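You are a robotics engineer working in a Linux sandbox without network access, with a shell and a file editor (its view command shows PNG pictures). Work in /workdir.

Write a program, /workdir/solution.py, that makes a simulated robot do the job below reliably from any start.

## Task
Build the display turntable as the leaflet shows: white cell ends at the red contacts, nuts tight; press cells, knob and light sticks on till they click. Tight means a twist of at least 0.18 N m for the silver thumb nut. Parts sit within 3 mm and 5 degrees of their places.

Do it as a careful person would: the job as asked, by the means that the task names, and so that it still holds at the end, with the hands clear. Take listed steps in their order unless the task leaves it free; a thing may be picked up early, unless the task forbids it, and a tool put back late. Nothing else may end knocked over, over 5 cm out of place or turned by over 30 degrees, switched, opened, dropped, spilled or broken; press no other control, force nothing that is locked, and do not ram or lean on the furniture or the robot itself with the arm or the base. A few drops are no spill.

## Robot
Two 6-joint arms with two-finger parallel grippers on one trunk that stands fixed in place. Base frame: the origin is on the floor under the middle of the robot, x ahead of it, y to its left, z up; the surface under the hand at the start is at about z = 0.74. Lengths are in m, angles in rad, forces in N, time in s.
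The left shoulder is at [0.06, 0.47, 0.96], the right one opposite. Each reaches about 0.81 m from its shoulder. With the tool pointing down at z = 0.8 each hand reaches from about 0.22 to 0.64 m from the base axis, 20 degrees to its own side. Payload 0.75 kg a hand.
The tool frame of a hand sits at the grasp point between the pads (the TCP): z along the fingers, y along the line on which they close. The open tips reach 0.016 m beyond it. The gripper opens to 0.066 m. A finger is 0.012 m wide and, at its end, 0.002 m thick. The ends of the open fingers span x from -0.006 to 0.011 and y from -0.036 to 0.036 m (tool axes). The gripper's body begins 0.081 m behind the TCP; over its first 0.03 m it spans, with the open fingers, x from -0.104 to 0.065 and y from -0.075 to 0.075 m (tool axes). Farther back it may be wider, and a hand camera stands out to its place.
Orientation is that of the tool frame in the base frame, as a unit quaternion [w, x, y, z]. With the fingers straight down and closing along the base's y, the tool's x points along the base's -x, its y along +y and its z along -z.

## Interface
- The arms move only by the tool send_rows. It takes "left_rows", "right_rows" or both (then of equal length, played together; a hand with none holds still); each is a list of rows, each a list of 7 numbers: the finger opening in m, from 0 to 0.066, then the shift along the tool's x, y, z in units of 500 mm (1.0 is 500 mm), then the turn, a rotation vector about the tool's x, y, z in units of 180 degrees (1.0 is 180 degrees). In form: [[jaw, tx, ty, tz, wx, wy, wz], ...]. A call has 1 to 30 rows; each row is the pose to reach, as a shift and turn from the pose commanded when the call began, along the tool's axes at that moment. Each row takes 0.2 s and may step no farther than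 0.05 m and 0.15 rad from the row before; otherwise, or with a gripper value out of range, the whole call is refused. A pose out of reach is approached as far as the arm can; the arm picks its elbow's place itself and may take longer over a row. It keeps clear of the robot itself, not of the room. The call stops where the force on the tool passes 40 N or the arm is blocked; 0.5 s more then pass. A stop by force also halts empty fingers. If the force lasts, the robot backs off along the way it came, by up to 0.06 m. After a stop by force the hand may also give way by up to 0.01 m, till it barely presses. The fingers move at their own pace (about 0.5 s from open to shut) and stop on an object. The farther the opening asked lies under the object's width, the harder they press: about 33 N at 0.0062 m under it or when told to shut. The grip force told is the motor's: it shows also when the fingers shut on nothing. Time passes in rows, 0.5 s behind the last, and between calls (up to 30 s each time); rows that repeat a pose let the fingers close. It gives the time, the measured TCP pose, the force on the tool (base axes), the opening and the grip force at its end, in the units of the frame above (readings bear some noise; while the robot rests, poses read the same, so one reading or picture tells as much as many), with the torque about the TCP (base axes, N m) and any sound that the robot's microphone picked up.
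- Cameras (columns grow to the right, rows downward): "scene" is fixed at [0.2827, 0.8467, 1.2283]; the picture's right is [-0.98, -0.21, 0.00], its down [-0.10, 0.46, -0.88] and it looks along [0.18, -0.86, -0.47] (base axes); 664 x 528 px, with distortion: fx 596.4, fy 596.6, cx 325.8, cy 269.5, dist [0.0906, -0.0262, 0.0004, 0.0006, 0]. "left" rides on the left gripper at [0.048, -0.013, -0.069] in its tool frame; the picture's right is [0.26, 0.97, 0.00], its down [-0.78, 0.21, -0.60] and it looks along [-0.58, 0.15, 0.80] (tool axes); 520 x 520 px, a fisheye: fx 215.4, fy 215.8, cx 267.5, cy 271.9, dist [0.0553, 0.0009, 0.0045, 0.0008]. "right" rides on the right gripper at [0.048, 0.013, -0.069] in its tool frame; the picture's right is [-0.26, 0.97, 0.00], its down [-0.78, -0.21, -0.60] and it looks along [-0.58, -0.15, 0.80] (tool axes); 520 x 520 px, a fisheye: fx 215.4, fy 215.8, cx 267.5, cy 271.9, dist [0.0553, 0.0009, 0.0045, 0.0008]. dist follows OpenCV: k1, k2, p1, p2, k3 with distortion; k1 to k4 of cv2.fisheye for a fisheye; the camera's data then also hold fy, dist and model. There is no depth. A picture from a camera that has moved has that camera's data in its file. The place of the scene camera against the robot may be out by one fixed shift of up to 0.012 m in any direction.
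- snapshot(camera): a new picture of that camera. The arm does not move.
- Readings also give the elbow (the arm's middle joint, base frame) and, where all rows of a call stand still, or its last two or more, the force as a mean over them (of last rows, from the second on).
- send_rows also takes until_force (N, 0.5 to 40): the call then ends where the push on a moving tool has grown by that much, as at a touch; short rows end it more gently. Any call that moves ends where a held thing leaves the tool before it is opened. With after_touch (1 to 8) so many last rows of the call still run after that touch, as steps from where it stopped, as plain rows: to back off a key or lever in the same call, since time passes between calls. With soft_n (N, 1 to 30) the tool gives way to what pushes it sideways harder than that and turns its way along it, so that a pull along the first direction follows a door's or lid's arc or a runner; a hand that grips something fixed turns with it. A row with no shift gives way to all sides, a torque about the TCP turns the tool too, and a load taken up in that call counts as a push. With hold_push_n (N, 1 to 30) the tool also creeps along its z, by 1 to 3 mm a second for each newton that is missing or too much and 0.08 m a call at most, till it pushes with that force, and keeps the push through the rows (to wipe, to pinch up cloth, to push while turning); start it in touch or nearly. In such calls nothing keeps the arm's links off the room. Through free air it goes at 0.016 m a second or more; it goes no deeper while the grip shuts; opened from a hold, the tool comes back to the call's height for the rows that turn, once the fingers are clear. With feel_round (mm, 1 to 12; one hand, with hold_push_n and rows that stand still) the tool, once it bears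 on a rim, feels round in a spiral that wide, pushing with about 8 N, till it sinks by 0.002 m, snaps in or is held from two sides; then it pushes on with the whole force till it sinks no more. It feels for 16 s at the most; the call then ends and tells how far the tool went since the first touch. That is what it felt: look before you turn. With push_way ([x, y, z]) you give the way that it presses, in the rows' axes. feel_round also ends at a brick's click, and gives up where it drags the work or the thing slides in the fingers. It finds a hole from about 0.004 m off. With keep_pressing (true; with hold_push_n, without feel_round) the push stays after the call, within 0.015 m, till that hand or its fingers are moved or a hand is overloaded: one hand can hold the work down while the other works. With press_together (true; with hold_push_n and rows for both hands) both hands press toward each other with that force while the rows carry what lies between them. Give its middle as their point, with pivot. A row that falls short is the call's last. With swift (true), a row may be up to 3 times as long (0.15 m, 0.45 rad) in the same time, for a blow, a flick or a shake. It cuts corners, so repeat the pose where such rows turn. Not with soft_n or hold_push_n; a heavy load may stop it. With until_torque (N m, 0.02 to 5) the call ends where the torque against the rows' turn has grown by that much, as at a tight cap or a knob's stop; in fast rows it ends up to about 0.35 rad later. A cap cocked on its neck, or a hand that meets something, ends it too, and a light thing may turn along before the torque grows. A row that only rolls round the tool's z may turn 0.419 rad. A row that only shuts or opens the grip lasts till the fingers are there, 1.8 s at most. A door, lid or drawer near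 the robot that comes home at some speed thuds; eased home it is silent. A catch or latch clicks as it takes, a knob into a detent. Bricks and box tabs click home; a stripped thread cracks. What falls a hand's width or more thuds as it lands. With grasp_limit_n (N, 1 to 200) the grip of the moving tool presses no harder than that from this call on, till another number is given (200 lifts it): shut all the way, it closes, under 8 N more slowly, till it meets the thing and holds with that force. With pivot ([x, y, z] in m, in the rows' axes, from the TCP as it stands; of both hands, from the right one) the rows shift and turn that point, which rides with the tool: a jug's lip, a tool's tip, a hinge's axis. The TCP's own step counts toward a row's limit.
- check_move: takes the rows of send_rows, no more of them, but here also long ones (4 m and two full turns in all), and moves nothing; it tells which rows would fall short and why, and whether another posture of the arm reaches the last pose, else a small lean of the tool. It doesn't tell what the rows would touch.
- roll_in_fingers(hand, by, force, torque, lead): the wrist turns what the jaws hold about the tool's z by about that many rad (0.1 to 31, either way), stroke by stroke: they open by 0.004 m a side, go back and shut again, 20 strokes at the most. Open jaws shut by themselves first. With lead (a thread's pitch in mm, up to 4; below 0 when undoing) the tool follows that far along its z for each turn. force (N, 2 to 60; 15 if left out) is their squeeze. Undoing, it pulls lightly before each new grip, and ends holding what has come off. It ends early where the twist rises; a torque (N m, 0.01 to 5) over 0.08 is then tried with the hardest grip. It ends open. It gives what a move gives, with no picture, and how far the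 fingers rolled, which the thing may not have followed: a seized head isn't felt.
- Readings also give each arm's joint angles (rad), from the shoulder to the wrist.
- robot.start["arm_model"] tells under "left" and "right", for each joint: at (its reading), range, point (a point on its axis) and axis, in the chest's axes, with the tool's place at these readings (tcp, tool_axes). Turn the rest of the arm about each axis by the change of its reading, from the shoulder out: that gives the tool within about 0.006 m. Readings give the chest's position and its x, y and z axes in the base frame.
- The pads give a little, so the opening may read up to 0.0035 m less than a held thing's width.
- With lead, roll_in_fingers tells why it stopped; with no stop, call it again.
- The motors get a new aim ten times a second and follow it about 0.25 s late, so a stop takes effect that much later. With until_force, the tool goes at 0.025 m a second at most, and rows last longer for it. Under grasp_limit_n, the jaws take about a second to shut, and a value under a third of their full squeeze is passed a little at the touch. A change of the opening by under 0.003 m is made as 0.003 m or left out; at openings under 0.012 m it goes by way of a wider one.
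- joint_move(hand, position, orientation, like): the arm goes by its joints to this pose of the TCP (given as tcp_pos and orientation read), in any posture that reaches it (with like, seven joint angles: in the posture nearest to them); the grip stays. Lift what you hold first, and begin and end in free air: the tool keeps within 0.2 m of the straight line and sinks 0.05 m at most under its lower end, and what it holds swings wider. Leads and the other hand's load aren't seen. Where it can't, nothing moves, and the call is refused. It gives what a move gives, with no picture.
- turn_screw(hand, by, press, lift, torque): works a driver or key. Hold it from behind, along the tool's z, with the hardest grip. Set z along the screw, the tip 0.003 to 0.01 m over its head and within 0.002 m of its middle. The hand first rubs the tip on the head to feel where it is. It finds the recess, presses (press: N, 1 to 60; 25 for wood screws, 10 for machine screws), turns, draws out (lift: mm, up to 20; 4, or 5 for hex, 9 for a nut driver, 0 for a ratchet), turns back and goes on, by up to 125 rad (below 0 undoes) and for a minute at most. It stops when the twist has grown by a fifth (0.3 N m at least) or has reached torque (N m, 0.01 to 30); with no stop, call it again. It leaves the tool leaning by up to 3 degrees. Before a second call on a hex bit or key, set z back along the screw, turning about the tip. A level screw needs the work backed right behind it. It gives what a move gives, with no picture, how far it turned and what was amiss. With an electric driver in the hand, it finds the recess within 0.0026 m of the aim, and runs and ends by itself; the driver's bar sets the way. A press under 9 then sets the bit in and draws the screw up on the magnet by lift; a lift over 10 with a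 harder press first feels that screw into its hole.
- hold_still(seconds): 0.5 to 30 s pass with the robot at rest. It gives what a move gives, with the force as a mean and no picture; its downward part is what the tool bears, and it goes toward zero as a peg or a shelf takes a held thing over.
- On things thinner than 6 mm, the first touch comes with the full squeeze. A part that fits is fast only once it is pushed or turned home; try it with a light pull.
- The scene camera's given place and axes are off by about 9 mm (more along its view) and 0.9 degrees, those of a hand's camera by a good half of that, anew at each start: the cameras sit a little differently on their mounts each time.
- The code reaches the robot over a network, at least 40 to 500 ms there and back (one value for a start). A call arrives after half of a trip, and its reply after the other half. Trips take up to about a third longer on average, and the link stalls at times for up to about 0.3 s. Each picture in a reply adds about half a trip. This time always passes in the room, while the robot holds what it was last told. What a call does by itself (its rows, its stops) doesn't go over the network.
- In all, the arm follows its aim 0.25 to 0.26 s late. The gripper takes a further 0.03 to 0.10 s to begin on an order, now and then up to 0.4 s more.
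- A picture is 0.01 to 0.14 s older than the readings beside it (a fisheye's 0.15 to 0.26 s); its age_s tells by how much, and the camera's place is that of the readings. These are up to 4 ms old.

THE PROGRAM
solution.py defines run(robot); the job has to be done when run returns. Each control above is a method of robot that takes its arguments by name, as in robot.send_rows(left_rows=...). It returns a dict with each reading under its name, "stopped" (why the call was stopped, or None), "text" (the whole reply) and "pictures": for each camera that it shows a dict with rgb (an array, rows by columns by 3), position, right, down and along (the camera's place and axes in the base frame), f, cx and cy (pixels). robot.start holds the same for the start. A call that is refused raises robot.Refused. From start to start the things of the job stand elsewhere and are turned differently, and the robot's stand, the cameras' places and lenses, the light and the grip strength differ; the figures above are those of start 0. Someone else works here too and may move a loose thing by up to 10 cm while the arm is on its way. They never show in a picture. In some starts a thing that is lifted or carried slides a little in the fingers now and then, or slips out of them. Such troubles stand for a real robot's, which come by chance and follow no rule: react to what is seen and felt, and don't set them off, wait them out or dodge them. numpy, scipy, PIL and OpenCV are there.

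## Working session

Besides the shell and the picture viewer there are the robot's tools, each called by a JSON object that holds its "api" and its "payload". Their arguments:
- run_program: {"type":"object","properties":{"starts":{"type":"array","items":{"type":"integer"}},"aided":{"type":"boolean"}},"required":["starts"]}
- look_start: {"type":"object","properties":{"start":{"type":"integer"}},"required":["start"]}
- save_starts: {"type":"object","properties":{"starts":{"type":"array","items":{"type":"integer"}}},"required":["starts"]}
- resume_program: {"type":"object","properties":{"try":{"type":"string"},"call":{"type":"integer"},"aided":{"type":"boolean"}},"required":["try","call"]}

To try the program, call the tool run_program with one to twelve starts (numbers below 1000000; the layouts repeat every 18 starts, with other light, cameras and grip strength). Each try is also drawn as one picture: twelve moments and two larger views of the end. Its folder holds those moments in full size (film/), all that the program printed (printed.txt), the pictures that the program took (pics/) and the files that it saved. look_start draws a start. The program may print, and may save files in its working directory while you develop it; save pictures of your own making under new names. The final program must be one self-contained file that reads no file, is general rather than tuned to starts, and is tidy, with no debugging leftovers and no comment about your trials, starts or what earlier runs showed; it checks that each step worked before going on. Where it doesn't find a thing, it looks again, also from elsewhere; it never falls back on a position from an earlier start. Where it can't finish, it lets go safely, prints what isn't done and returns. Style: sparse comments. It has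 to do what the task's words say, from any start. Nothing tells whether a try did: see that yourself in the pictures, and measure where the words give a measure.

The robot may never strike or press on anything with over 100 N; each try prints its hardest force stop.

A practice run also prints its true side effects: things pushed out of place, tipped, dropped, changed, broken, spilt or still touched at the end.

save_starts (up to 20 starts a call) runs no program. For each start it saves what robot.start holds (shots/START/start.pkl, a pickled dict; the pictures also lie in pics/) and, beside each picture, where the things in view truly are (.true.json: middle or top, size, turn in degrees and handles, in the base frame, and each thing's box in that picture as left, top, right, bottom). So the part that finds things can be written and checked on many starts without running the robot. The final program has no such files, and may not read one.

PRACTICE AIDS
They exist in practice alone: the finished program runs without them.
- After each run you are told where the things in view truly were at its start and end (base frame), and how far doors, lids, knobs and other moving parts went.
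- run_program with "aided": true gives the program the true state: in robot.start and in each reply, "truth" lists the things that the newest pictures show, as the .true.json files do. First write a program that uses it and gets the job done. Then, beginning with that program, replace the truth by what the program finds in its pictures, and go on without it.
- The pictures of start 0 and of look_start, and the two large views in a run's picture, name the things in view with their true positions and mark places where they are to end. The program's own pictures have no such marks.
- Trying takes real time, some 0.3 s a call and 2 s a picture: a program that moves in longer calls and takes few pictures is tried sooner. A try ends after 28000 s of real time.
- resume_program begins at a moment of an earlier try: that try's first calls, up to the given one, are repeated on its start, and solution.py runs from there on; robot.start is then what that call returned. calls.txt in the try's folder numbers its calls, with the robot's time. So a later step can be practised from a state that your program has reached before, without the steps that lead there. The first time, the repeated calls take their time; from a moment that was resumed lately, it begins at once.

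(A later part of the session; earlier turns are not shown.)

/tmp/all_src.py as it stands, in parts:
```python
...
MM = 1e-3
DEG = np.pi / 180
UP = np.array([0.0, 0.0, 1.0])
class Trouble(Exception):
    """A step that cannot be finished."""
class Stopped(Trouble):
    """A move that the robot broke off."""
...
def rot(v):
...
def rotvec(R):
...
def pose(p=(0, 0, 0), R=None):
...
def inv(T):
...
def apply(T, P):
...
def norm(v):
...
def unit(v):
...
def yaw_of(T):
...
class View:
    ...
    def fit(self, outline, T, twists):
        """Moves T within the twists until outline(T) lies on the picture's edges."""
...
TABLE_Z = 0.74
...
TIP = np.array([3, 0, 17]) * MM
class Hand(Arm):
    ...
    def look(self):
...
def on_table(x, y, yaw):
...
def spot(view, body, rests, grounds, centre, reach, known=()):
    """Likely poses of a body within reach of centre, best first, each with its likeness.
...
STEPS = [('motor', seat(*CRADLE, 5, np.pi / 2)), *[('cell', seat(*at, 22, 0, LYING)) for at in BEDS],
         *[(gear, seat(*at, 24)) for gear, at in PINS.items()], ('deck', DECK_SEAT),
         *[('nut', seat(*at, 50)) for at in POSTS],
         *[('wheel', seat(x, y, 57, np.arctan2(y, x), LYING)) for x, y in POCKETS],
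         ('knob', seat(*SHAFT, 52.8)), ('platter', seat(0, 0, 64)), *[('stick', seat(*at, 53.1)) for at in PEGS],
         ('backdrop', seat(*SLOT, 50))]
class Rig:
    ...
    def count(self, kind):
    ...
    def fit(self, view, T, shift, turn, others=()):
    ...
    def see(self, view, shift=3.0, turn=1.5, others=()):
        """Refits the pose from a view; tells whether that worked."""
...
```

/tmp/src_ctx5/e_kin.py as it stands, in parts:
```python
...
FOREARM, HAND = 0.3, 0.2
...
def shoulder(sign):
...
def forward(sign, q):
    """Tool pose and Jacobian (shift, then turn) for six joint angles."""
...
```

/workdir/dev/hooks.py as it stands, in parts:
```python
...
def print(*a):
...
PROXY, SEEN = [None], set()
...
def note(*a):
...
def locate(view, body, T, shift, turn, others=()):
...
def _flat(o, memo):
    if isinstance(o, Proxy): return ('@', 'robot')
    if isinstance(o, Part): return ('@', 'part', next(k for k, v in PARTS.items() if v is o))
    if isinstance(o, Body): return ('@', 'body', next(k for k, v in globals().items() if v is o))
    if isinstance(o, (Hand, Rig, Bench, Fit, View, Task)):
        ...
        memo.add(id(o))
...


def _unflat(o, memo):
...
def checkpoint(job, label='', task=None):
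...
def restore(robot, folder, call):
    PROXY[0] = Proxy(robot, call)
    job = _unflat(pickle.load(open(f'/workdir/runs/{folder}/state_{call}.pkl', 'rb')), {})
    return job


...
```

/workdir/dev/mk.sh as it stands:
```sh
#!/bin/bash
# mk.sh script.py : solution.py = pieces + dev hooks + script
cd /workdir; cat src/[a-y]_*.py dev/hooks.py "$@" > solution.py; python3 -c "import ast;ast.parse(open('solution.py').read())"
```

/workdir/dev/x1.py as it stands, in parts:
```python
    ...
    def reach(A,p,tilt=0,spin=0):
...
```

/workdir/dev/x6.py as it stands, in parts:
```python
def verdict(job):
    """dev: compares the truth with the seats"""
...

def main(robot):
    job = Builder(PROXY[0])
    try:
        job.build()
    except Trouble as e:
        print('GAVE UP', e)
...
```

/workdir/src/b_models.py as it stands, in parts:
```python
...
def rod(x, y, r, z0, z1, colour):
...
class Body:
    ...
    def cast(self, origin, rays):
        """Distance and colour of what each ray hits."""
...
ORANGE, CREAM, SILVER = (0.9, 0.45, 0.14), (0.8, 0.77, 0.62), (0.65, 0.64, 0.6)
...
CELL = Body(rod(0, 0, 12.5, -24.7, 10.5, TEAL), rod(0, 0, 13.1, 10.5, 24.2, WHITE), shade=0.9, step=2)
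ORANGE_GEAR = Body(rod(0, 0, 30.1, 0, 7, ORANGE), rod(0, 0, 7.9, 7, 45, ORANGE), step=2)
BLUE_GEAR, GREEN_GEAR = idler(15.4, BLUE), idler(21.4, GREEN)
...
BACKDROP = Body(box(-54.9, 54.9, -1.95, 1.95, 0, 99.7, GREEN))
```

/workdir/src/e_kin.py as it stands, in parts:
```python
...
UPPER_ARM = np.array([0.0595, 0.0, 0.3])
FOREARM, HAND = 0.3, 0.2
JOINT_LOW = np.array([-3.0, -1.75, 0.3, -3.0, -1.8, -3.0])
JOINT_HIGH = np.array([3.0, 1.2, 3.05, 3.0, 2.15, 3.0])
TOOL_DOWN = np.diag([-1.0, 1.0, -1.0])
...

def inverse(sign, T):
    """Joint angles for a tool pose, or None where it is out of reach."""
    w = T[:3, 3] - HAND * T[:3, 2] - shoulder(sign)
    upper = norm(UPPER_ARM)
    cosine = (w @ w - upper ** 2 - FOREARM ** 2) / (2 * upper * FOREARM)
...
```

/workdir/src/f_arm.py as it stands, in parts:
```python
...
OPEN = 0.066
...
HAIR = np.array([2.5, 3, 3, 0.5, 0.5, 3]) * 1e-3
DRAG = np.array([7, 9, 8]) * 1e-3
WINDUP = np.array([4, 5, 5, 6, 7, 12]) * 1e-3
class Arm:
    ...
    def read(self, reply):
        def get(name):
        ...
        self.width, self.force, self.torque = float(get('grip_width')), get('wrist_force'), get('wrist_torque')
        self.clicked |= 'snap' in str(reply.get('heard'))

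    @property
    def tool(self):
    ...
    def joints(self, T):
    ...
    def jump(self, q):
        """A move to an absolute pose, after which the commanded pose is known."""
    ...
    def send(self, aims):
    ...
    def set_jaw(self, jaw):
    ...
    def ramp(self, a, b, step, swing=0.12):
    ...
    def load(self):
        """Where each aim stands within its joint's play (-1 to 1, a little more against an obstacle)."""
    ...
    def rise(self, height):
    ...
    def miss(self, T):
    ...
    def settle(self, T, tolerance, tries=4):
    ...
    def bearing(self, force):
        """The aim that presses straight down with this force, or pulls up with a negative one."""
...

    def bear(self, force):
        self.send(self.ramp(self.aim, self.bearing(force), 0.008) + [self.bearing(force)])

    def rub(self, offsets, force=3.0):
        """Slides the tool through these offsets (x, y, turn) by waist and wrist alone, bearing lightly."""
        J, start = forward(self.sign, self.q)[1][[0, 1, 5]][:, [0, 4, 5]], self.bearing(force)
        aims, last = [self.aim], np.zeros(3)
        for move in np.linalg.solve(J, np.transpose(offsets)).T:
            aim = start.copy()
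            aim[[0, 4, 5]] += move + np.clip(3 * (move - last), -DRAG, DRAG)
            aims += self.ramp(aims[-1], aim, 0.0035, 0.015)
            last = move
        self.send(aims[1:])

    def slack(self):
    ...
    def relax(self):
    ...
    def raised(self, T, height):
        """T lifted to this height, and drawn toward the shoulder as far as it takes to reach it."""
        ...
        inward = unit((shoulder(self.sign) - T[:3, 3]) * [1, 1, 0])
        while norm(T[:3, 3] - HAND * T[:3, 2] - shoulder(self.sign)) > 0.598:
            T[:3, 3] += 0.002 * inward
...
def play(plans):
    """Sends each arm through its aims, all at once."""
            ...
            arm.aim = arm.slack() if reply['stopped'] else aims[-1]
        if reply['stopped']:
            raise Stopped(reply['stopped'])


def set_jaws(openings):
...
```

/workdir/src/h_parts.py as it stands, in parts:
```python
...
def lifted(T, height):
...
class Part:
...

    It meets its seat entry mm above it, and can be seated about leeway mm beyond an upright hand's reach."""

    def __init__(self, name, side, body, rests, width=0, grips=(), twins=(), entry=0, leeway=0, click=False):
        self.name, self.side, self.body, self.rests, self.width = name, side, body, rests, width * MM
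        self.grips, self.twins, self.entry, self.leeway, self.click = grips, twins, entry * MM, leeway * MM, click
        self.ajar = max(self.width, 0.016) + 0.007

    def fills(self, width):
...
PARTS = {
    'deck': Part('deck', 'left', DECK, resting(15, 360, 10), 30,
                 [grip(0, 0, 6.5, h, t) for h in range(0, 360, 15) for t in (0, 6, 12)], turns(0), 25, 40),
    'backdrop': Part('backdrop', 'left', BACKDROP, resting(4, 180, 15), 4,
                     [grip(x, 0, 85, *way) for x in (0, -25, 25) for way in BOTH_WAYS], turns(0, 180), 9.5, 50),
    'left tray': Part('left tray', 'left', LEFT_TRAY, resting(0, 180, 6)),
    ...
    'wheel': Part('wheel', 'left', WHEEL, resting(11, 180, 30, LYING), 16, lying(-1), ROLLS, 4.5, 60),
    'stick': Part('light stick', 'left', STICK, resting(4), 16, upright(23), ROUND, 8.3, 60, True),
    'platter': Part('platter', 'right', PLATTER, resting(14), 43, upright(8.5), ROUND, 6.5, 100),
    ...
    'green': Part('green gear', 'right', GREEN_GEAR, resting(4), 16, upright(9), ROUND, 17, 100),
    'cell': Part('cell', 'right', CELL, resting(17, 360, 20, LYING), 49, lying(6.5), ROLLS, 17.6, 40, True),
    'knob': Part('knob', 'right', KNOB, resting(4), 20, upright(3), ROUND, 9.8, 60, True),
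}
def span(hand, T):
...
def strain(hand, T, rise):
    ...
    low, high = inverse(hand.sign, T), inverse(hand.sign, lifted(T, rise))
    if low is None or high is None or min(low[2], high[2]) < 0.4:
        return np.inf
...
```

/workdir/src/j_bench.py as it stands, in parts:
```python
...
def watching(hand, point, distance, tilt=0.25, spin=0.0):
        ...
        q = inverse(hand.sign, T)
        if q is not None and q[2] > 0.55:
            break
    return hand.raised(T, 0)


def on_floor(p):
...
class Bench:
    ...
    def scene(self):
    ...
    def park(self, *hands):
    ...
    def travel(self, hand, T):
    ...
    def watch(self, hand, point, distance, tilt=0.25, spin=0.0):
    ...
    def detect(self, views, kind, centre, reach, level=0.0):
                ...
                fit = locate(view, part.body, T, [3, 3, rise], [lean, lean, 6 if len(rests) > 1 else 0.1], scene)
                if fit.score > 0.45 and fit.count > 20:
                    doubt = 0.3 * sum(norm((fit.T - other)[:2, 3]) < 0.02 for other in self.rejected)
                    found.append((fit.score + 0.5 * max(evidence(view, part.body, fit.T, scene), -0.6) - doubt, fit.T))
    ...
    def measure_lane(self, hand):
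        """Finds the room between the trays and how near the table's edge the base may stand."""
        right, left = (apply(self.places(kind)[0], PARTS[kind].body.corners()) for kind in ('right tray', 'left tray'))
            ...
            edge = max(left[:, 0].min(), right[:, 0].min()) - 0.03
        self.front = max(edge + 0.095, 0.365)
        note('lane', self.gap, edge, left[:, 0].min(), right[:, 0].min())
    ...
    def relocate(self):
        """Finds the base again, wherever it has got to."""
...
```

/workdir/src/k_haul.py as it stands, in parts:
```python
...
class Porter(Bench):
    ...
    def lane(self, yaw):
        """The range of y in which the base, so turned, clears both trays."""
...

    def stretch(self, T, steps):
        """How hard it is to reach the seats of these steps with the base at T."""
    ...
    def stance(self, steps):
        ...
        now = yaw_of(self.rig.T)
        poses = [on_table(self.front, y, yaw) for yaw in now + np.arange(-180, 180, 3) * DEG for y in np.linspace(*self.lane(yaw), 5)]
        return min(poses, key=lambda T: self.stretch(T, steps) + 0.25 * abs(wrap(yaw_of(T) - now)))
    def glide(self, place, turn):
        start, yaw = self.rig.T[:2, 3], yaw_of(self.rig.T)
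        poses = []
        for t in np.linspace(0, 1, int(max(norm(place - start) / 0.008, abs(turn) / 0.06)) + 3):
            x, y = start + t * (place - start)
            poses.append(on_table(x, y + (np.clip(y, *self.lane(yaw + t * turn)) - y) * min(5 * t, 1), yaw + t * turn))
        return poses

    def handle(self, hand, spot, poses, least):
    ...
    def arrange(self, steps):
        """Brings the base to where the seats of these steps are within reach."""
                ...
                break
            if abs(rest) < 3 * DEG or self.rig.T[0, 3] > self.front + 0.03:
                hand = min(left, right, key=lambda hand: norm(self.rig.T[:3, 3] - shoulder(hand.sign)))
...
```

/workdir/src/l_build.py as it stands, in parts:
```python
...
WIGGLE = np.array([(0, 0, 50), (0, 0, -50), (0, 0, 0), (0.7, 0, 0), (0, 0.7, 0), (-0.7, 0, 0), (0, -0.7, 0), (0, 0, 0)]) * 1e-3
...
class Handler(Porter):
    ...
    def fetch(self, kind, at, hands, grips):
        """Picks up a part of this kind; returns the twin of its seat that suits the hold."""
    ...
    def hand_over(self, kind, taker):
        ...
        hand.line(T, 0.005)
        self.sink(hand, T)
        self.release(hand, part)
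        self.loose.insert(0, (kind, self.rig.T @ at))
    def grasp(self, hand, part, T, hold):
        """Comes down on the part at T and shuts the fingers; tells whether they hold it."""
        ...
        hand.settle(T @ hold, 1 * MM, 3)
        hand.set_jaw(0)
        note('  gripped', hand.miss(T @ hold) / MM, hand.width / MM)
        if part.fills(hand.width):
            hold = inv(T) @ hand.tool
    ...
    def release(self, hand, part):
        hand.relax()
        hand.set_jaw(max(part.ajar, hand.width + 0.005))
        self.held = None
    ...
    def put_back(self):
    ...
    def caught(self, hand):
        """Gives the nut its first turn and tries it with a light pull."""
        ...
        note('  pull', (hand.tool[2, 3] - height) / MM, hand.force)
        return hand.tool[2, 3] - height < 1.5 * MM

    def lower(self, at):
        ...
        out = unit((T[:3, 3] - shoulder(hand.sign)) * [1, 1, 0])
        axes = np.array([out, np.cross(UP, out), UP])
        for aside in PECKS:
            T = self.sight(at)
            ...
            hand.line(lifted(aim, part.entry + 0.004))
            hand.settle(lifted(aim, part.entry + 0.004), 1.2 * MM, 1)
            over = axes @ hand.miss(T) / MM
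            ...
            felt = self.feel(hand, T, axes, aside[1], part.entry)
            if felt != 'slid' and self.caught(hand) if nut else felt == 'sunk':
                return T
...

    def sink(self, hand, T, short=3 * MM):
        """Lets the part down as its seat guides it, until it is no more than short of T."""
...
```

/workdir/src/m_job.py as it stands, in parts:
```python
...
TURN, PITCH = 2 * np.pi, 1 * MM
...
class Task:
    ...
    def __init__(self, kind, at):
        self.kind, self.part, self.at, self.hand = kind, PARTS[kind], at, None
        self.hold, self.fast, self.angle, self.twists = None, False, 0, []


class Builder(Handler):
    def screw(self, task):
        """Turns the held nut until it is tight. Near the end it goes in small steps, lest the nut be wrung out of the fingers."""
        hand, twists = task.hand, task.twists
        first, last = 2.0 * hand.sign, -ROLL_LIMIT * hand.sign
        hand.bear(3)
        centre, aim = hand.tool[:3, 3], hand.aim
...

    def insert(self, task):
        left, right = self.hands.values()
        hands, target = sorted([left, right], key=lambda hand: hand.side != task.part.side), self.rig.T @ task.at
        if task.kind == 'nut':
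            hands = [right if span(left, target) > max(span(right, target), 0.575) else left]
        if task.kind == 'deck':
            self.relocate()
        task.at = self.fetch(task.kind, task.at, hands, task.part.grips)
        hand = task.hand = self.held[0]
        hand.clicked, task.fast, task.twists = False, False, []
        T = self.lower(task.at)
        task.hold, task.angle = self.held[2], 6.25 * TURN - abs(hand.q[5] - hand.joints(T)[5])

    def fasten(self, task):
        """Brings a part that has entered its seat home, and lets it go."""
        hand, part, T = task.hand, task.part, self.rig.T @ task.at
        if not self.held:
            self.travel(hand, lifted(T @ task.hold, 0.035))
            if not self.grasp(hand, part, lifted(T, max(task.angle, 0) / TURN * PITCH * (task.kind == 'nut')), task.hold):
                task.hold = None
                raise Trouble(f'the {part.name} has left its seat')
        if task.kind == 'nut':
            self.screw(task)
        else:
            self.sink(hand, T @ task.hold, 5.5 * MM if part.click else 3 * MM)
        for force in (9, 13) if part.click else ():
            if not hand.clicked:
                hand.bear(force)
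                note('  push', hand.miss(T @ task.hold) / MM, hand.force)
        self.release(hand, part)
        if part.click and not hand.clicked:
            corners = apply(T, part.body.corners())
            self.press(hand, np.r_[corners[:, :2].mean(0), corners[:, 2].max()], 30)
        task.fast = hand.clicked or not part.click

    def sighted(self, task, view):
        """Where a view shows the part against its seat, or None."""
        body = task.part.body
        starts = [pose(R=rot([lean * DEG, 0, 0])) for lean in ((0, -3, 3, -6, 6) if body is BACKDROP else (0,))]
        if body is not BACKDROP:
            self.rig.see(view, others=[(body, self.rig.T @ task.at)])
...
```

```bash
cd /workdir && python - <<'E'
import re
def sub(f,a,b,n=1):
    s=open('src/'+f).read()
    assert s.count(a)>=1,(f,a)
    assert n==0 or s.count(a)==n,(f,a,s.count(a))
    open('src/'+f,'w').write(s.replace(a,b))
sub('b_models.py',"rod(0, 0, 7.9, 7, 45, ORANGE), step=2)","rod(0, 0, 7.9, 7, 45, ORANGE), shade=1, step=2)")
# arm
sub('f_arm.py',"DRAG = np.array([7, 9, 8]) * 1e-3","DRAG = np.array([7, 0, 0, 0, 9, 8]) * 1e-3")
sub('f_arm.py',"""        self.clicked |= 'snap' in str(reply.get('heard'))
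""","""        heard = str(reply.get('heard'))
        self.clicked = 'pop' not in heard and (self.clicked or 'snap' in heard)
""")
sub('f_arm.py',"""    def bear(self, force):
        self.send(self.ramp(self.aim, self.bearing(force), 0.008) + [self.bearing(force)])

    def rub(self, offsets, force=3.0):
        \"\"\"Slides the tool through these offsets (x, y, turn) by waist and wrist alone, bearing lightly.\"\"\"
        J, start = forward(self.sign, self.q)[1][[0, 1, 5]][:, [0, 4, 5]], self.bearing(force)
        aims, last = [self.aim], np.zeros(3)
        for move in np.linalg.solve(J, np.transpose(offsets)).T:
            aim = start.copy()
            aim[[0, 4, 5]] += move + np.clip(3 * (move - last), -DRAG, DRAG)
            aims += self.ramp(aims[-1], aim, 0.0035, 0.015)
            last = move
        self.send(aims[1:])
""","""    def sideways(self, offset):
        \"\"\"The move of waist and wrist alone that shifts the tool by this offset (x, y, turn).\"\"\"
        move = np.zeros(6)
        move[[0, 4, 5]] = np.linalg.solve(forward(self.sign, self.q)[1][[0, 1, 5]][:, [0, 4, 5]], offset)
        return move

    def bear(self, force, T=None):
        \"\"\"Presses with this force, steering back over T where one is given.\"\"\"
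        move = self.sideways([0, 0, 0] if T is None else -self.miss(T) * [1, 1, 0])
        aim = self.bearing(force) + move + np.clip(move, -DRAG / 2, DRAG / 2)
        self.send(self.ramp(self.aim, aim, 0.008) + [aim])

    def rub(self, offsets, force):
        \"\"\"Slides the tool through these offsets while it presses with this force.\"\"\"
        aims, last = [self.aim], 0
        for move in map(self.sideways, offsets):
            aims += self.ramp(aims[-1], self.bearing(force) + move + np.clip(3 * (move - last), -DRAG, DRAG), 0.0035, 0.015)
            last = move
        self.send(aims[1:])
""")
sub('f_arm.py',"""        if reply['stopped']:
            raise Stopped(reply['stopped'])
""","""        if reply['stopped'] or 'out of reach' in reply['text']:
            raise Stopped(reply['stopped'] or 'a pose was out of reach')
""")
sub('e_kin.py',"""FOREARM, HAND = 0.3, 0.2
""","""FOREARM, HAND = 0.3, 0.2
TRUNK_X = 0.212
""")
sub('e_kin.py',"""def inverse(sign, T):
    \"\"\"Joint angles for a tool pose, or None where it is out of reach.\"\"\"
    w = T[:3, 3] - HAND * T[:3, 2] - shoulder(sign)
""","""def wrist(T):
    return T[:3, 3] - HAND * T[:3, 2]


def inverse(sign, T):
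    \"\"\"Joint angles for a tool pose, or None where it is out of reach.\"\"\"
    w = wrist(T) - shoulder(sign)
""")
sub('f_arm.py',"while norm(T[:3, 3] - HAND * T[:3, 2] - shoulder(self.sign)) > 0.598:","while norm(wrist(T) - shoulder(self.sign)) > 0.598:")
sub('h_parts.py',"if low is None or high is None or min(low[2], high[2]) < 0.4:","if low is None or high is None or min(low[2], high[2]) < 0.4 or wrist(T)[0] < TRUNK_X:")
sub('h_parts.py',"""    It meets its seat entry mm above it, and can be seated about leeway mm beyond an upright hand's reach.\"\"\"
""","""    It meets its seat entry mm above it, and can be seated about leeway mm beyond an upright hand's reach.
    One that has to click is pushed with up to click newtons while it is held.\"\"\"
""")
sub('h_parts.py',"leeway=0, click=False):","leeway=0, click=0):")
sub('h_parts.py',"        self.ajar = max(self.width, 0.016) + 0.007\n","        self.ajar, self.tall = max(self.width, 0.016) + 0.007, body.hi[:, 2].max() > 0.055\n")
sub('h_parts.py',"ROUND, 8.3, 60, True)","ROUND, 8.3, 60, 29)")
sub('h_parts.py',"ROLLS, 17.6, 40, True)","ROLLS, 17.6, 40, 13)")
sub('h_parts.py',"ROUND, 9.8, 60, True)","ROUND, 9.8, 60, 17)")
# bench
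sub('j_bench.py',"""        if q is not None and q[2] > 0.55:
            break
    return hand.raised(T, 0)
""","""        if q is not None and q[2] > 0.55:
            break
    T[0, 3] += max(TRUNK_X + 0.01 - wrist(T)[0], 0)
    return hand.raised(T, 0)
""")
sub('j_bench.py',"""                if fit.score > 0.45 and fit.count > 20:
""","""                ray = unit(apply(fit.T, [part.body.corners().mean(0)]) - eye)
                taken = any(body.cast(apply(inv(at), eye), ray @ at[:3, :3])[0] < 9 for body, at in scene if body is part.body)
                if fit.score > 0.45 and fit.count > 20 and not taken:
""")
sub('j_bench.py',"Finds the room between the trays and how near the table's edge the base may stand.","Finds the room between the trays, and how near the table's edge a foot of the base may come.")
sub('j_bench.py',"self.front = max(edge + 0.095, 0.365)","self.front = max(edge + 0.01, 0.29)")
# haul
sub('k_haul.py',"""    def stretch(self, T, steps):""","""    def nearest(self, yaw):
        \"\"\"The least x of the base, so turned. A foot that passes the table's edge would catch on it.\"\"\"
        return self.front + 0.09 * abs(np.cos(yaw)) + 0.068 * abs(np.sin(yaw))

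    def stretch(self, T, steps):""")
sub('k_haul.py',"on_table(self.front, y, yaw) for","on_table(self.nearest(yaw), y, yaw) for")
sub('k_haul.py',"""        start, yaw = self.rig.T[:2, 3], yaw_of(self.rig.T)
        poses = []
        for t in np.linspace(0, 1, int(max(norm(place - start) / 0.008, abs(turn) / 0.06)) + 3):
            x, y = start + t * (place - start)
            poses.append(on_table(x, y + (np.clip(y, *self.lane(yaw + t * turn)) - y) * min(5 * t, 1), yaw + t * turn))
        return poses
""","""        \"\"\"The poses of the base on its way, clear of the trays and the edge.\"\"\"
        start = self.rig.T[:2, 3]
        shares = np.linspace(0, 1, int(max(norm(place - start) / 0.008, abs(turn) / 0.06)) + 3)
        yaws, line = yaw_of(self.rig.T) + shares * turn, start + np.outer(shares, place - start)
        line = np.array([(max(x, self.nearest(yaw)), np.clip(y, *self.lane(yaw))) for (x, y), yaw in zip(line, yaws)])
        line += np.outer(np.maximum(1 - 4 * shares, 0), start - line[0])
        return [on_table(*p, yaw) for p, yaw in zip(line, yaws)]
""")
sub('k_haul.py',"""            hand.set_jaw(0)
            note('handle', hand.side, hand.miss(T) / MM, hand.width / MM, np.arccos(-T[2, 2]) / DEG)
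""","""            if norm(hand.miss(T)) < 7 * MM:
                hand.set_jaw(0)
            note('handle', hand.side, hand.miss(T) / MM, hand.width / MM, np.arccos(-T[2, 2]) / DEG)
            if abs(hand.width - spot[3] * MM) > 3 * MM:
                raise Trouble('no hold on the base')
""")
sub('k_haul.py',"self.rig.T[0, 3] > self.front + 0.03:","self.rig.T[0, 3] > self.front + 0.13:")
# handler
sub('l_build.py',"""        hand.set_jaw(0)
        note('  gripped',""","""        if norm(hand.miss(T @ hold)) < 7 * MM:
            hand.set_jaw(0)
        note('  gripped',""")
sub('l_build.py',"        self.sink(hand, T)\n        self.release","        self.sink(hand, part, T)\n        self.release")
sub('l_build.py',"return hand.tool[2, 3] - height < 1.5 * MM","return hand.tool[2, 3] - height < 4 * MM")
sub('l_build.py',"""        axes = np.array([out, np.cross(UP, out), UP])
""","""        if part.body is BACKDROP:
            out = self.rig.T[:3, 1] * np.sign(self.rig.T[:3, 1] @ out)
        axes = np.array([out, np.cross(UP, out), UP])
""")
sub('l_build.py',"hand.settle(lifted(aim, part.entry + 0.004), 1.2 * MM, 1)","hand.settle(lifted(aim, part.entry + 0.004), 1.1 * MM, 2)")
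sub('l_build.py',"if felt != 'slid' and self.caught(hand) if nut else felt == 'sunk':","if (felt != 'slid' and self.caught(hand)) if nut else (felt == 'sunk' and self.seat(hand, part, T)):")
s=open('src/l_build.py').read()
i=s.index("    def sink(self")
s=s[:i]+'''    def sink(self, hand, part, T):
        """Lets the part down as its seat guides it; tells whether it got to T, or to where a catch takes it."""
        stalls = 0
        while hand.miss(T)[2] > 1 * MM:
            height = hand.miss(T)[2]
            if height > 2.5 * MM:
                hand.line(lifted(hand.tool, -min(height, 6 * MM)), 0.005)
            for force in (4, 6, 8):
                if hand.miss(T)[2] > max(height - 2 * MM, 1 * MM):
                    hand.bear(force, T)
            note('    sink', hand.miss(T) / MM, hand.force[2])
            if hand.miss(T)[2] > height - 1 * MM:
                if hand.miss(T)[2] < (5.5 if part.click else 3) * MM:
                    break
                stalls += 1
                if stalls > 4 or part.tall:
                    return False
                hand.rub(WIGGLE * stalls, 4)
                note('  wiggle', hand.miss(T) / MM)
        return True

    def seat(self, hand, part, T):
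        """Brings the held part down into its seat; tells whether it may be let go."""
        if not self.sink(hand, part, T):
            return False
        for force in range(9, part.click + 1, 4):
            if not hand.clicked:
                hand.bear(force, T)
                note('  push', force, hand.miss(T) / MM, hand.force)
        hand.relax()
        return hand.clicked or not (part.click and part.tall)

    def press(self, hand, top):
        """Presses on a point with the fingertips, until there is a click."""
        R = hand.tool[:3, :3]
        T = pose(top - R @ TIP, R)
        hand.jaw = 0.008
        hand.line(lifted(T, 0.012))
        hand.settle(lifted(T, 0.01), 1 * MM, 2)
        hand.line(lifted(T, -0.002), 0.006)
        for force in (12, 18, 24, 30):
            if not hand.clicked and hand.miss(T)[2] > -5 * MM:
                hand.bear(force, T)
                note('  bear', force, hand.miss(T) / MM, hand.force)
        hand.relax()
        hand.rise(0.02)
        hand.set_jaw(OPEN)
'''
s=s.replace("        hand.relax()\n        hand.set_jaw(max(part.ajar","        hand.relax()\n        hand.set_jaw(max(part.ajar")
open('src/l_build.py','w').write(s)
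# job
s=open('src/m_job.py').read()
i=s.index("    def insert(self")
s=s[:i]+'''    def insert(self, task):
        left, right = self.hands.values()
        hands, target = sorted([left, right], key=lambda hand: hand.side != task.part.side), self.rig.T @ task.at
        if task.kind == 'nut':
            hands = [right if span(left, target) > max(span(right, target), 0.575) else left]
        if task.kind == 'deck':
            self.relocate()
        left.clicked = right.clicked = task.fast = False
        task.at = self.fetch(task.kind, task.at, hands, task.part.grips)
        hand = task.hand = self.held[0]
        T = self.lower(task.at)
        task.hold, task.angle, task.twists = self.held[2], 6.25 * TURN - abs(hand.q[5] - hand.joints(T)[5]), []

    def fasten(self, task):
        """Brings a part that is in its seat home, and lets it go."""
        hand, part, T, nut = task.hand, task.part, self.rig.T @ task.at, task.kind == 'nut'
        if not self.held:
            self.travel(hand, hand.raised(T @ task.hold, (T @ task.hold)[2, 3] + 0.035))
            if not self.grasp(hand, part, lifted(T, max(task.angle, 0) / TURN * PITCH * nut), task.hold):
                task.hold = None
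                raise Trouble(f'the {part.name} has left its seat')
            if not nut:
                self.seat(hand, part, T @ task.hold)
        if nut:
            self.screw(task)
        self.release(hand, part)
        if part.click and not (hand.clicked or part.tall):
            corners = apply(T, part.body.corners())
            self.press(hand, np.r_[corners[:, :2].mean(0), corners[:, 2].max()])
        task.fast = hand.clicked or not part.click

    def sighted(self, task, view):
        """Where a view shows the part against its seat, or None."""
        body = task.part.body
        starts = [pose(R=rot([lean * DEG, 0, 0])) for lean in ((0, -3, 3, -6, 6) if body is BACKDROP else (0,))]
        if body is not BACKDROP:
            self.rig.see(view, others=[(body, self.rig.T @ task.at)])
        T = self.rig.T @ task.at
        fits = [locate(view, body, T @ start, [1.5, 1.5, 2], 1.5, self.scene()) for start in starts]
        found = max(fits, key=lambda found: found.score * found.count ** 0.5)
        note('  check', found.score, found.count, (found.T - T)[:3, 3] / MM, rotvec(T[:3, :3].T @ found.T[:3, :3]) / DEG)
        return found.T if found.score > 0.4 else None

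    def sits(self, task):
        """Whether the part is seen in its place. One that only leans or stands high is gripped again, any other is fetched anew."""
        hand, seen = task.hand, None
        for spin in (None, 0.8, -0.8):
            view = hand.look() if spin is None else self.watch(hand, (self.rig.T @ task.at)[:3, 3], 0.2, 0.3, spin)
            seen, T = self.sighted(task, view), self.rig.T @ task.at
            if seen is not None:
                off, axis = seen[:3, 3] - T[:3, 3], (inv(T) @ seen)[:3, 2]
                if norm(off[:2]) < 3 * MM and off[2] < 3.5 * MM and norm(axis[:2]) < (2.7 if task.kind == 'backdrop' else 5) * DEG:
                    return True
                if task.kind == 'backdrop' and norm(off) < 4 * MM and abs(axis[0]) < 1.5 * DEG:
                    task.fast = False
                    return False
        if task.kind == 'nut':
            task.fast = seen is None
            return task.fast
        task.hold, task.fast, self.last_seen = None, False, T[:3, 3]
        self.loose[:0] = [(task.kind, seen)] * (seen is not None)
        return False

    def install(self, task):
        stance = STANCES.get(len(self.rig.built))
        if task.hold is None:
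            if stance:
                self.arrange(stance)
            self.insert(task)
            checkpoint(self, 'entered', task)
        if not task.fast:
            self.fasten(task)
        if not (task.hand.clicked and task.part.click or self.sits(task) and task.fast):
            raise Trouble(f'the {task.part.name} is not home yet')
        self.rig.built.append((task.kind, task.at))

    def free_hands(self, task):
        """Brings the hands into free air and puts back what they still carry."""
        if self.held:
            hand, part, hold = self.held
            if hand.clicked and part.click:
                task.hold = hold
            if task.hold is not None or not part.fills(hand.width):
                self.last_seen, self.held = hand.tool[:3, 3], None
        busy = [hand for hand in self.hands.values() if hand.side in self.out]
        empty = [hand for hand in busy if not (self.held and self.held[0] is hand)]
        if empty:
            play({hand: hand.ramp(hand.aim, hand.slack(), 0.04) for hand in empty})
            set_jaws({hand: hand.width + 0.012 for hand in empty})
        for hand in busy:
            hand.rise(max(TABLE_Z + 0.11 - hand.tool[2, 3], 0.025))
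            hand.jump(hand.slack())
        if empty:
            set_jaws(dict.fromkeys(empty, OPEN))
        if self.held:
            self.put_back()

    def persist(self, step, task):
        """Tries a step again and again, as long as there is hope."""
        for tries in range(8):
            try:
                if tries:
                    self.free_hands(task)
                    if self.front and not task.fast:
                        self.relocate()
                return step()
            except self.faults as fault:
                note('TROUBLE', fault)
                last = fault
        raise Trouble(last)

    def build(self):
        task = Task(*STEPS[0])
        try:
            if not self.front:
                self.persist(self.explore, task)
                checkpoint(self, 'explored')
            for step in STEPS[len(self.rig.built):]:
                task = Task(*step)
                self.persist(lambda: self.install(task), task)
                checkpoint(self, f'done {len(self.rig.built) - 1}')
            print('The turntable is built.')
        except Trouble as trouble:
            rest = ', '.join(PARTS[kind].name for kind, _ in STEPS[len(self.rig.built):])
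            print(f'GAVE UP: {trouble}. Not fitted: {rest}.')
        self.withdraw(task)

    def withdraw(self, task):
        for tries in range(3):
            try:
                if tries or len(self.rig.built) < len(STEPS):
                    self.free_hands(task)
                return self.park(*self.hands.values())
            except self.faults as fault:
                print(f'The hands are not clear yet: {fault}.')


def run(robot):
    Builder(robot).build()
'''
s=s.replace("""class Builder(Handler):
""","""class Builder(Handler):
    def __init__(self, robot):
        super().__init__(robot)
        self.faults = Trouble, robot.Refused, np.linalg.LinAlgError

""")
s=s.replace("self.hold, self.fast, self.angle, self.twists = None, False, 0, []","self.hold, self.fast, self.angle, self.twists = None, False, 0, []")
open('src/m_job.py','w').write(s)
s=open('dev/hooks.py').read()
s=s.replace("    if isinstance(o, Proxy): return ('@', 'robot')\n","    if isinstance(o, Proxy): return ('@', 'robot')\n    if isinstance(o, type): return None\n")
s=s.replace("""    job = _unflat(pickle.load(open(f'/workdir/runs/{folder}/state_{call}.pkl', 'rb')), {})
""","""    job = _unflat(pickle.load(open(f'/workdir/runs/{folder}/state_{call}.pkl', 'rb')), {})
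    job.faults = Trouble, robot.Refused, np.linalg.LinAlgError
""")
open('dev/hooks.py','w').write(s)
s=open('dev/x6.py').read()
s=s[:s.index('def main')]+'''def main(robot):
    job = Builder(PROXY[0])
    job.build()
    verdict(job)
'''
open('dev/x6.py','w').write(s)
E
grep -n "def seat" src/*.py; grep -n "self.sink\|self.seat(" src/*.py
```

```text
src/i_rig.py:8:def seat(x, y, z, yaw=0.0, lay=np.eye(4)):
src/l_build.py:199:    def seat(self, hand, part, T):
src/l_build.py:65:        self.sink(hand, part, T)
src/l_build.py:173:            if (felt != 'slid' and self.caught(hand)) if nut else (felt == 'sunk' and self.seat(hand, part, T)):
src/l_build.py:201:        if not self.sink(hand, part, T):
src/m_job.py:75:                self.seat(hand, part, T @ task.hold)
```

```bash
cd /workdir && dev/mk.sh dev/x6.py && python -m pyflakes solution.py 2>/dev/null | head; python -c "import ast;ast.parse(open('solution.py').read())"; df -h /workdir | tail -1; du -sh runs
```

```text
/dev/vda        252G  3.2G   78G   4% /
1.7G	runs
```

{"api": "run_program", "payload": {"starts": [5,6,4,1,9,13], "aided": true}}

```text
start 5: the program ran to its end; ended at 1647 s after 1071 calls; force stops 0; side effects: none; picture: runs/043_start5/film.png
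truly, at the start (base frame, m): turntable base middle [0.509, 0.034, 0.77], turned 20.0 degrees; gear motor middle [0.551, -0.254, 0.757], turned -179.0 degrees; green gear middle [0.585, -0.17, 0.754], turned -92.0 degrees; blue gear middle [0.51, -0.168, 0.754], turned -92.0 degrees; orange gear middle [0.668, -0.173, 0.768], turned -92.0 degrees; plywood deck middle [0.555, 0.315, 0.763], turned -90.0 degrees; red wheel middle [0.39, 0.405, 0.751], turned -90.0 degrees; red wheel middle [0.39, 0.345, 0.751], turned -90.0 degrees; red wheel middle [0.39, 0.285, 0.751], turned -90.0 degrees; red wheel middle [0.39, 0.225, 0.751], turned -90.0 degrees; round platter middle [0.69, -0.32, 0.765], turned -117.0 degrees; green backdrop middle [0.673, 0.315, 0.794], turned -90.0 degrees; round cell middle [0.428, -0.198, 0.757], turned -92.0 degrees; round cell middle [0.424, -0.298, 0.757], turned -92.0 degrees; silver thumb nut middle [0.435, 0.405, 0.752], turned -90.0 degrees; silver thumb nut middle [0.435, 0.345, 0.752], turned -90.0 degrees
truly, at the end (base frame, m): turntable base middle [0.381, 0.018, 0.77], turned -90.0 degrees; gear motor middle [0.376, -0.049, 0.759], turned 0.0 degrees; plywood deck middle [0.38, 0.019, 0.794], turned -90.0 degrees; round platter middle [0.381, 0.021, 0.817], turned -74.0 degrees; green backdrop middle [0.672, 0.321, 0.794], turned -90.0 degrees; silver thumb nut middle [0.449, 0.108, 0.799], turned -131.0 degrees; silver thumb nut middle [0.313, 0.109, 0.799], turned -142.0 degrees; silver thumb nut middle [0.449, -0.072, 0.799], turned -132.0 degrees; silver thumb nut middle [0.313, -0.071, 0.799], turned -121.0 degrees; speed knob middle [0.31, -0.02, 0.803], turned 64.0 degrees; light stick middle [0.702, 0.411,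 0.757], turned -103.0 degrees; light stick middle [0.666, 0.214, 0.775], turned -87.0 degrees; deck tray middle [0.524, 0.314, 0.753], turned -90.0 degrees; gear tray middle [0.547, -0.252, 0.747], turned -92.0 degrees
865@1299 TROUBLE the base has moved
917@1391 TROUBLE the light stick is nowhere to be seen
937@1422 TROUBLE the base has moved
961@1461 TROUBLE the base has moved
985@1499 TROUBLE the base has moved
1006@1534 TROUBLE the base has moved
1029@1571 TROUBLE the base has moved
1053@1610 TROUBLE the base has moved
GAVE UP: the base has moved. Not fitted: light stick, light stick, backdrop.
built 17 backdrop [0, 0]

start 6: the program ran to its end; ended at 1725 s after 1102 calls; force stops 0; side effects: none; picture: runs/043_start6/film.png
truly, at the start (base frame, m): turntable base middle [0.489, 0.081, 0.77], turned -160.0 degrees; gear motor middle [0.437, -0.19, 0.757], turned -83.0 degrees; green gear middle [0.525, -0.115, 0.754], turned -91.0 degrees; blue gear middle [0.45, -0.114, 0.754], turned -91.0 degrees; orange gear middle [0.608, -0.116, 0.768], turned -91.0 degrees; plywood deck middle [0.505, 0.365, 0.763], turned -90.0 degrees; red wheel middle [0.34, 0.455, 0.751], turned -90.0 degrees; red wheel middle [0.34, 0.395, 0.751], turned -90.0 degrees; red wheel middle [0.34, 0.335, 0.751], turned -90.0 degrees; red wheel middle [0.34, 0.275, 0.751], turned -90.0 degrees; round platter middle [0.662, -0.268, 0.763], turned 34.0 degrees; green backdrop middle [0.623, 0.365, 0.794], turned -90.0 degrees; round cell middle [0.369, -0.146, 0.757], turned -91.0 degrees; round cell middle [0.368, -0.246, 0.757], turned -91.0 degrees; silver thumb nut middle [0.385, 0.455, 0.752], turned -90.0 degrees; silver thumb nut middle [0.385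, 0.395, 0.752], turned -90.0 degrees
truly, at the end (base frame, m): turntable base middle [0.357, 0.053, 0.77], turned -90.0 degrees; plywood deck middle [0.358, 0.053, 0.794], turned -91.0 degrees; round platter middle [0.359, 0.054, 0.817], turned 77.0 degrees; green backdrop middle [0.62, 0.368, 0.794], turned -89.0 degrees; round cell middle [0.336, 0.122, 0.763], turned -91.0 degrees; silver thumb nut middle [0.426, 0.143, 0.799], turned -161.0 degrees; silver thumb nut middle [0.29, 0.144, 0.799], turned -151.0 degrees; silver thumb nut middle [0.289, -0.036, 0.799], turned -151.0 degrees; silver thumb nut middle [0.425, -0.037, 0.799], turned 176.0 degrees; speed knob middle [0.287, 0.014, 0.803], turned 149.0 degrees; light stick middle [0.626, 0.468, 0.776], turned -84.0 degrees; light stick middle [0.615, 0.268, 0.775], turned -105.0 degrees; deck tray middle [0.472, 0.366, 0.753], turned -89.0 degrees; gear tray middle [0.489, -0.197, 0.747], turned -91.0 degrees
883@1355 TROUBLE the base has moved
907@1398 TROUBLE the base has moved
945@1453 TROUBLE the base has moved
990@1530 TROUBLE the base has moved
1014@1569 TROUBLE the base has moved
1037@1608 TROUBLE the base has moved
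1061@1648 TROUBLE the base has moved
1084@1688 TROUBLE the base has moved
GAVE UP: the base has moved. Not fitted: light stick, light stick, backdrop.
built 17 backdrop [0, 0]

start 4: the program ran to its end; ended at 1596 s after 919 calls; force stops 0; side effects: none; picture: runs/043_start4/film.png
truly, at the start (base frame, m): turntable base middle [0.508, 0.022, 0.77], turned -178.0 degrees; gear motor middle [0.49, -0.343, 0.757], turned -145.0 degrees; green gear middle [0.521, -0.219, 0.754], turned -90.0 degrees; blue gear middle [0.446, -0.219, 0.754], turned -90.0 degrees; orange gear middle [0.604, -0.218, 0.768], turned -90.0 degrees; plywood deck middle [0.505, 0.265, 0.763], turned -90.0 degrees; red wheel middle [0.34, 0.355, 0.751], turned -90.0 degrees; red wheel middle [0.34, 0.295, 0.751], turned -90.0 degrees; red wheel middle [0.34, 0.235, 0.751], turned -90.0 degrees; red wheel middle [0.34, 0.175, 0.751], turned -90.0 degrees; round platter middle [0.662, -0.373, 0.763], turned -155.0 degrees; green backdrop middle [0.623, 0.265, 0.794], turned -90.0 degrees; round cell middle [0.366, -0.253, 0.757], turned -90.0 degrees; round cell middle [0.366, -0.353, 0.757], turned -90.0 degrees; silver thumb nut middle [0.385, 0.355, 0.752], turned -90.0 degrees; silver thumb nut middle [0.385, 0.295, 0.752], turned -90.0 degrees
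truly, at the end (base frame, m): turntable base middle [0.356, 0.017, 0.77], turned -91.0 degrees; gear motor middle [0.35, -0.05, 0.759], turned -1.0 degrees; plywood deck middle [0.356, 0.018, 0.794], turned -91.0 degrees; round platter middle [0.356, 0.017, 0.817], turned -96.0 degrees; green backdrop middle [0.431, 0.016, 0.841], turned -91.0 degrees; silver thumb nut middle [0.422, -0.074, 0.799], turned 148.0 degrees; silver thumb nut middle [0.29, 0.109, 0.799], turned -146.0 degrees; silver thumb nut middle [0.426, 0.106, 0.799], turned -131.0 degrees; silver thumb nut middle [0.286, -0.071, 0.799], turned -171.0 degrees; speed knob middle [0.286, -0.021, 0.803], turned -50.0 degrees; light stick middle [0.358, 0.106, 0.825], turned -122.0 degrees; light stick middle [0.355, -0.07, 0.825], turned -153.0 degrees; gear tray middle [0.487, -0.302, 0.747], turned -90.0 degrees; deck tray middle [0.475, 0.265, 0.753], turned -90.0 degrees
72@167 TROUBLE stopped in row 5 (left hand): the arm was blocked; the commanded pose is now the measured one
158@301 TROUBLE stopped in row 5 (right hand): the held thing left the tool; the commanded pose is now the measured one
The turntable is built.
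built 20 backdrop [1, 1]

start 1: the program ran to its end; ended at 2468 s after 1414 calls; force stops 0; side effects: none; picture: runs/043_start1/film.png
truly, at the start (base frame, m): turntable base middle [0.556, 0.069, 0.77], turned -103.0 degrees; gear motor middle [0.485, -0.2, 0.757], turned 0.0 degrees; green gear middle [0.56, -0.122, 0.754], turned -90.0 degrees; blue gear middle [0.485, -0.122, 0.754], turned -90.0 degrees; orange gear middle [0.643, -0.122, 0.768], turned -90.0 degrees; plywood deck middle [0.555, 0.365, 0.763], turned -90.0 degrees; red wheel middle [0.39, 0.455, 0.751], turned -90.0 degrees; red wheel middle [0.39, 0.395, 0.751], turned -90.0 degrees; red wheel middle [0.39, 0.335, 0.751], turned -90.0 degrees; red wheel middle [0.39, 0.275, 0.751], turned -90.0 degrees; round platter middle [0.669, -0.299, 0.766], turned 172.0 degrees; green backdrop middle [0.673, 0.365, 0.794], turned -90.0 degrees; round cell middle [0.404, -0.155, 0.757], turned -90.0 degrees; round cell middle [0.404, -0.255, 0.757], turned -90.0 degrees; silver thumb nut middle [0.435, 0.455, 0.752], turned -90.0 degrees; silver thumb nut middle [0.435, 0.395, 0.752], turned -90.0 degrees
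truly, at the end (base frame, m): turntable base middle [0.376, 0.058, 0.77], turned -95.0 degrees; gear motor middle [0.366, -0.008, 0.759], turned -5.0 degrees; orange gear middle [0.376, 0.059, 0.788], turned -63.0 degrees; plywood deck middle [0.375, 0.059, 0.794], turned -95.0 degrees; red wheel middle [0.37, 0.016, 0.798], turned -5.0 degrees; red wheel middle [0.388, 0.031, 0.798], turned -167.0 degrees; red wheel middle [0.379, 0.103, 0.798], turned -5.0 degrees; red wheel middle [0.331, 0.064, 0.798], turned 85.0 degrees; round platter middle [0.675, -0.309, 0.765], turned 177.0 degrees; green backdrop middle [0.673, 0.365, 0.794], turned -90.0 degrees; round cell middle [0.404, 0.124, 0.763], turned -96.0 degrees; round cell middle [0.36, 0.128, 0.763], turned -96.0 degrees; silver thumb nut middle [0.3, -0.025, 0.799], turned -153.0 degrees; silver thumb nut middle [0.452, 0.142, 0.799], turned -141.0 degrees; silver thumb nut middle [0.316, 0.154, 0.799], turned -143.0 degrees; silver thumb nut middle [0.435, -0.038, 0.799], turned 170.0 degrees
760@1275 TROUBLE stopped in row 21 (left hand): the held thing left the tool; the commanded pose is now the measured one
948@1582 TROUBLE the wheel is nowhere to be seen
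1032@1735 TROUBLE the wheel is nowhere to be seen
1223@2088 TROUBLE the base has moved
1249@2138 TROUBLE the base has moved
1273@2186 TROUBLE the base has moved
1296@2232 TROUBLE the base has moved
1320@2280 TROUBLE the base has moved
1346@2331 TROUBLE the base has moved
1370@2379 TROUBLE the base has moved
1396@2429 TROUBLE the base has moved
GAVE UP: the base has moved. Not fitted: platter, light stick, light stick, backdrop.
built 16 backdrop [0, 0]

start 9: the program ran to its end; ended at 2180 s after 1241 calls; force stops 0; side effects: none; picture: runs/043_start9/film.png
truly, at the start (base frame, m): turntable base middle [0.463, 0.081, 0.77], turned 116.0 degrees; gear motor middle [0.454, -0.206, 0.757], turned -92.0 degrees; green gear middle [0.51, -0.122, 0.754], turned -90.0 degrees; blue gear middle [0.435, -0.122, 0.754], turned -90.0 degrees; orange gear middle [0.593, -0.122, 0.768], turned -90.0 degrees; plywood deck middle [0.505, 0.365, 0.763], turned -90.0 degrees; red wheel middle [0.34, 0.455, 0.751], turned -90.0 degrees; red wheel middle [0.34, 0.395, 0.751], turned -90.0 degrees; red wheel middle [0.34, 0.335, 0.751], turned -90.0 degrees; red wheel middle [0.34, 0.275, 0.751], turned -90.0 degrees; round platter middle [0.58, -0.29, 0.767], turned 31.0 degrees; green backdrop middle [0.623, 0.365, 0.794], turned -90.0 degrees; round cell middle [0.354, -0.155, 0.757], turned -90.0 degrees; round cell middle [0.354, -0.255, 0.757], turned -90.0 degrees; silver thumb nut middle [0.385, 0.455, 0.752], turned -90.0 degrees; silver thumb nut middle [0.385, 0.395, 0.752], turned -90.0 degrees
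truly, at the end (base frame, m): turntable base middle [0.365, 0.049, 0.77], turned -92.0 degrees; gear motor middle [0.358, -0.018, 0.759], turned -2.0 degrees; plywood deck middle [0.365, 0.048, 0.794], turned -93.0 degrees; round platter middle [0.365, 0.048, 0.817], turned 89.0 degrees; green backdrop middle [0.59, 0.366, 0.76], turned -90.0 degrees; silver thumb nut middle [0.3, 0.141, 0.799], turned -178.0 degrees; silver thumb nut middle [0.436, 0.136, 0.799], turned -138.0 degrees; silver thumb nut middle [0.293, -0.039, 0.799], turned -152.0 degrees; silver thumb nut middle [0.429, -0.044, 0.799], turned 174.0 degrees; speed knob middle [0.293, 0.011, 0.803], turned -21.0 degrees; light stick middle [0.369, 0.136, 0.825], turned -106.0 degrees; light stick middle [0.361, -0.04, 0.825], turned -92.0 degrees; deck tray middle [0.473, 0.365, 0.753], turned -90.0 degrees; gear tray middle [0.475, -0.205, 0.747], turned -90.0 degrees
899@1468 TROUBLE the base has moved
951@1576 TROUBLE the backdrop is nowhere to be seen
997@1670 TROUBLE the backdrop is nowhere to be seen
1043@1765 TROUBLE the backdrop is nowhere to be seen
1089@1861 TROUBLE the backdrop is nowhere to be seen
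1135@1956 TROUBLE the backdrop is nowhere to be seen
1181@2053 TROUBLE the backdrop is nowhere to be seen
1227@2148 TROUBLE the backdrop is nowhere to be seen
GAVE UP: the backdrop is nowhere to be seen. Not fitted: backdrop.
built 19 backdrop [107, 107]

start 13: the program ran to its end; ended at 1522 s after 1002 calls; force stops 0; side effects: none; picture: runs/043_start13/film.png
truly, at the start (base frame, m): turntable base middle [0.414, -0.065, 0.77], turned -159.0 degrees; gear motor middle [0.429, -0.389, 0.757], turned 115.0 degrees; green gear middle [0.475, -0.262, 0.754], turned -94.0 degrees; blue gear middle [0.4, -0.257, 0.754], turned -94.0 degrees; orange gear middle [0.558, -0.268, 0.768], turned -94.0 degrees; plywood deck middle [0.455, 0.215, 0.763], turned -90.0 degrees; red wheel middle [0.29, 0.305, 0.751], turned -90.0 degrees; red wheel middle [0.29, 0.245, 0.751], turned -90.0 degrees; red wheel middle [0.29, 0.185, 0.751], turned -90.0 degrees; red wheel middle [0.29, 0.125, 0.751], turned -90.0 degrees; round platter middle [0.614, -0.419, 0.761], turned -57.0 degrees; green backdrop middle [0.573, 0.215, 0.794], turned -90.0 degrees; round cell middle [0.317, -0.283, 0.757], turned -94.0 degrees; round cell middle [0.31, -0.383, 0.757], turned -94.0 degrees; silver thumb nut middle [0.335, 0.305, 0.752], turned -90.0 degrees; silver thumb nut middle [0.335, 0.245, 0.752], turned -90.0 degrees
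truly, at the end (base frame, m): turntable base middle [0.358, -0.04, 0.77], turned 88.0 degrees; gear motor middle [0.365, 0.026, 0.759], turned 178.0 degrees; green gear middle [0.317, 0.019, 0.774], turned -65.0 degrees; plywood deck middle [0.358, -0.04, 0.794], turned 88.0 degrees; red wheel middle [0.359, 0.004, 0.798], turned -2.0 degrees; round platter middle [0.359, -0.04, 0.817], turned 2.0 degrees; green backdrop middle [0.284, -0.034, 0.847], turned -92.0 degrees; round cell middle [0.333, -0.108, 0.763], turned 88.0 degrees; silver thumb nut middle [0.423, -0.133, 0.799], turned -142.0 degrees; silver thumb nut middle [0.287, -0.128, 0.799], turned -84.0 degrees; silver thumb nut middle [0.429, 0.047, 0.799], turned -118.0 degrees; silver thumb nut middle [0.293, 0.052, 0.799], turned -130.0 degrees; speed knob middle [0.43, -0.003, 0.803], turned 40.0 degrees; light stick middle [0.355, -0.128, 0.825], turned -136.0 degrees; light stick middle [0.362, 0.048, 0.825], turned -167.0 degrees; gear tray middle [0.434, -0.342, 0.747], turned -94.0 degrees
139@250 TROUBLE stopped in row 1 (right hand): the held thing left the tool; the commanded pose is now the measured one
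The turntable is built.
built 20 backdrop [6, 6]
```

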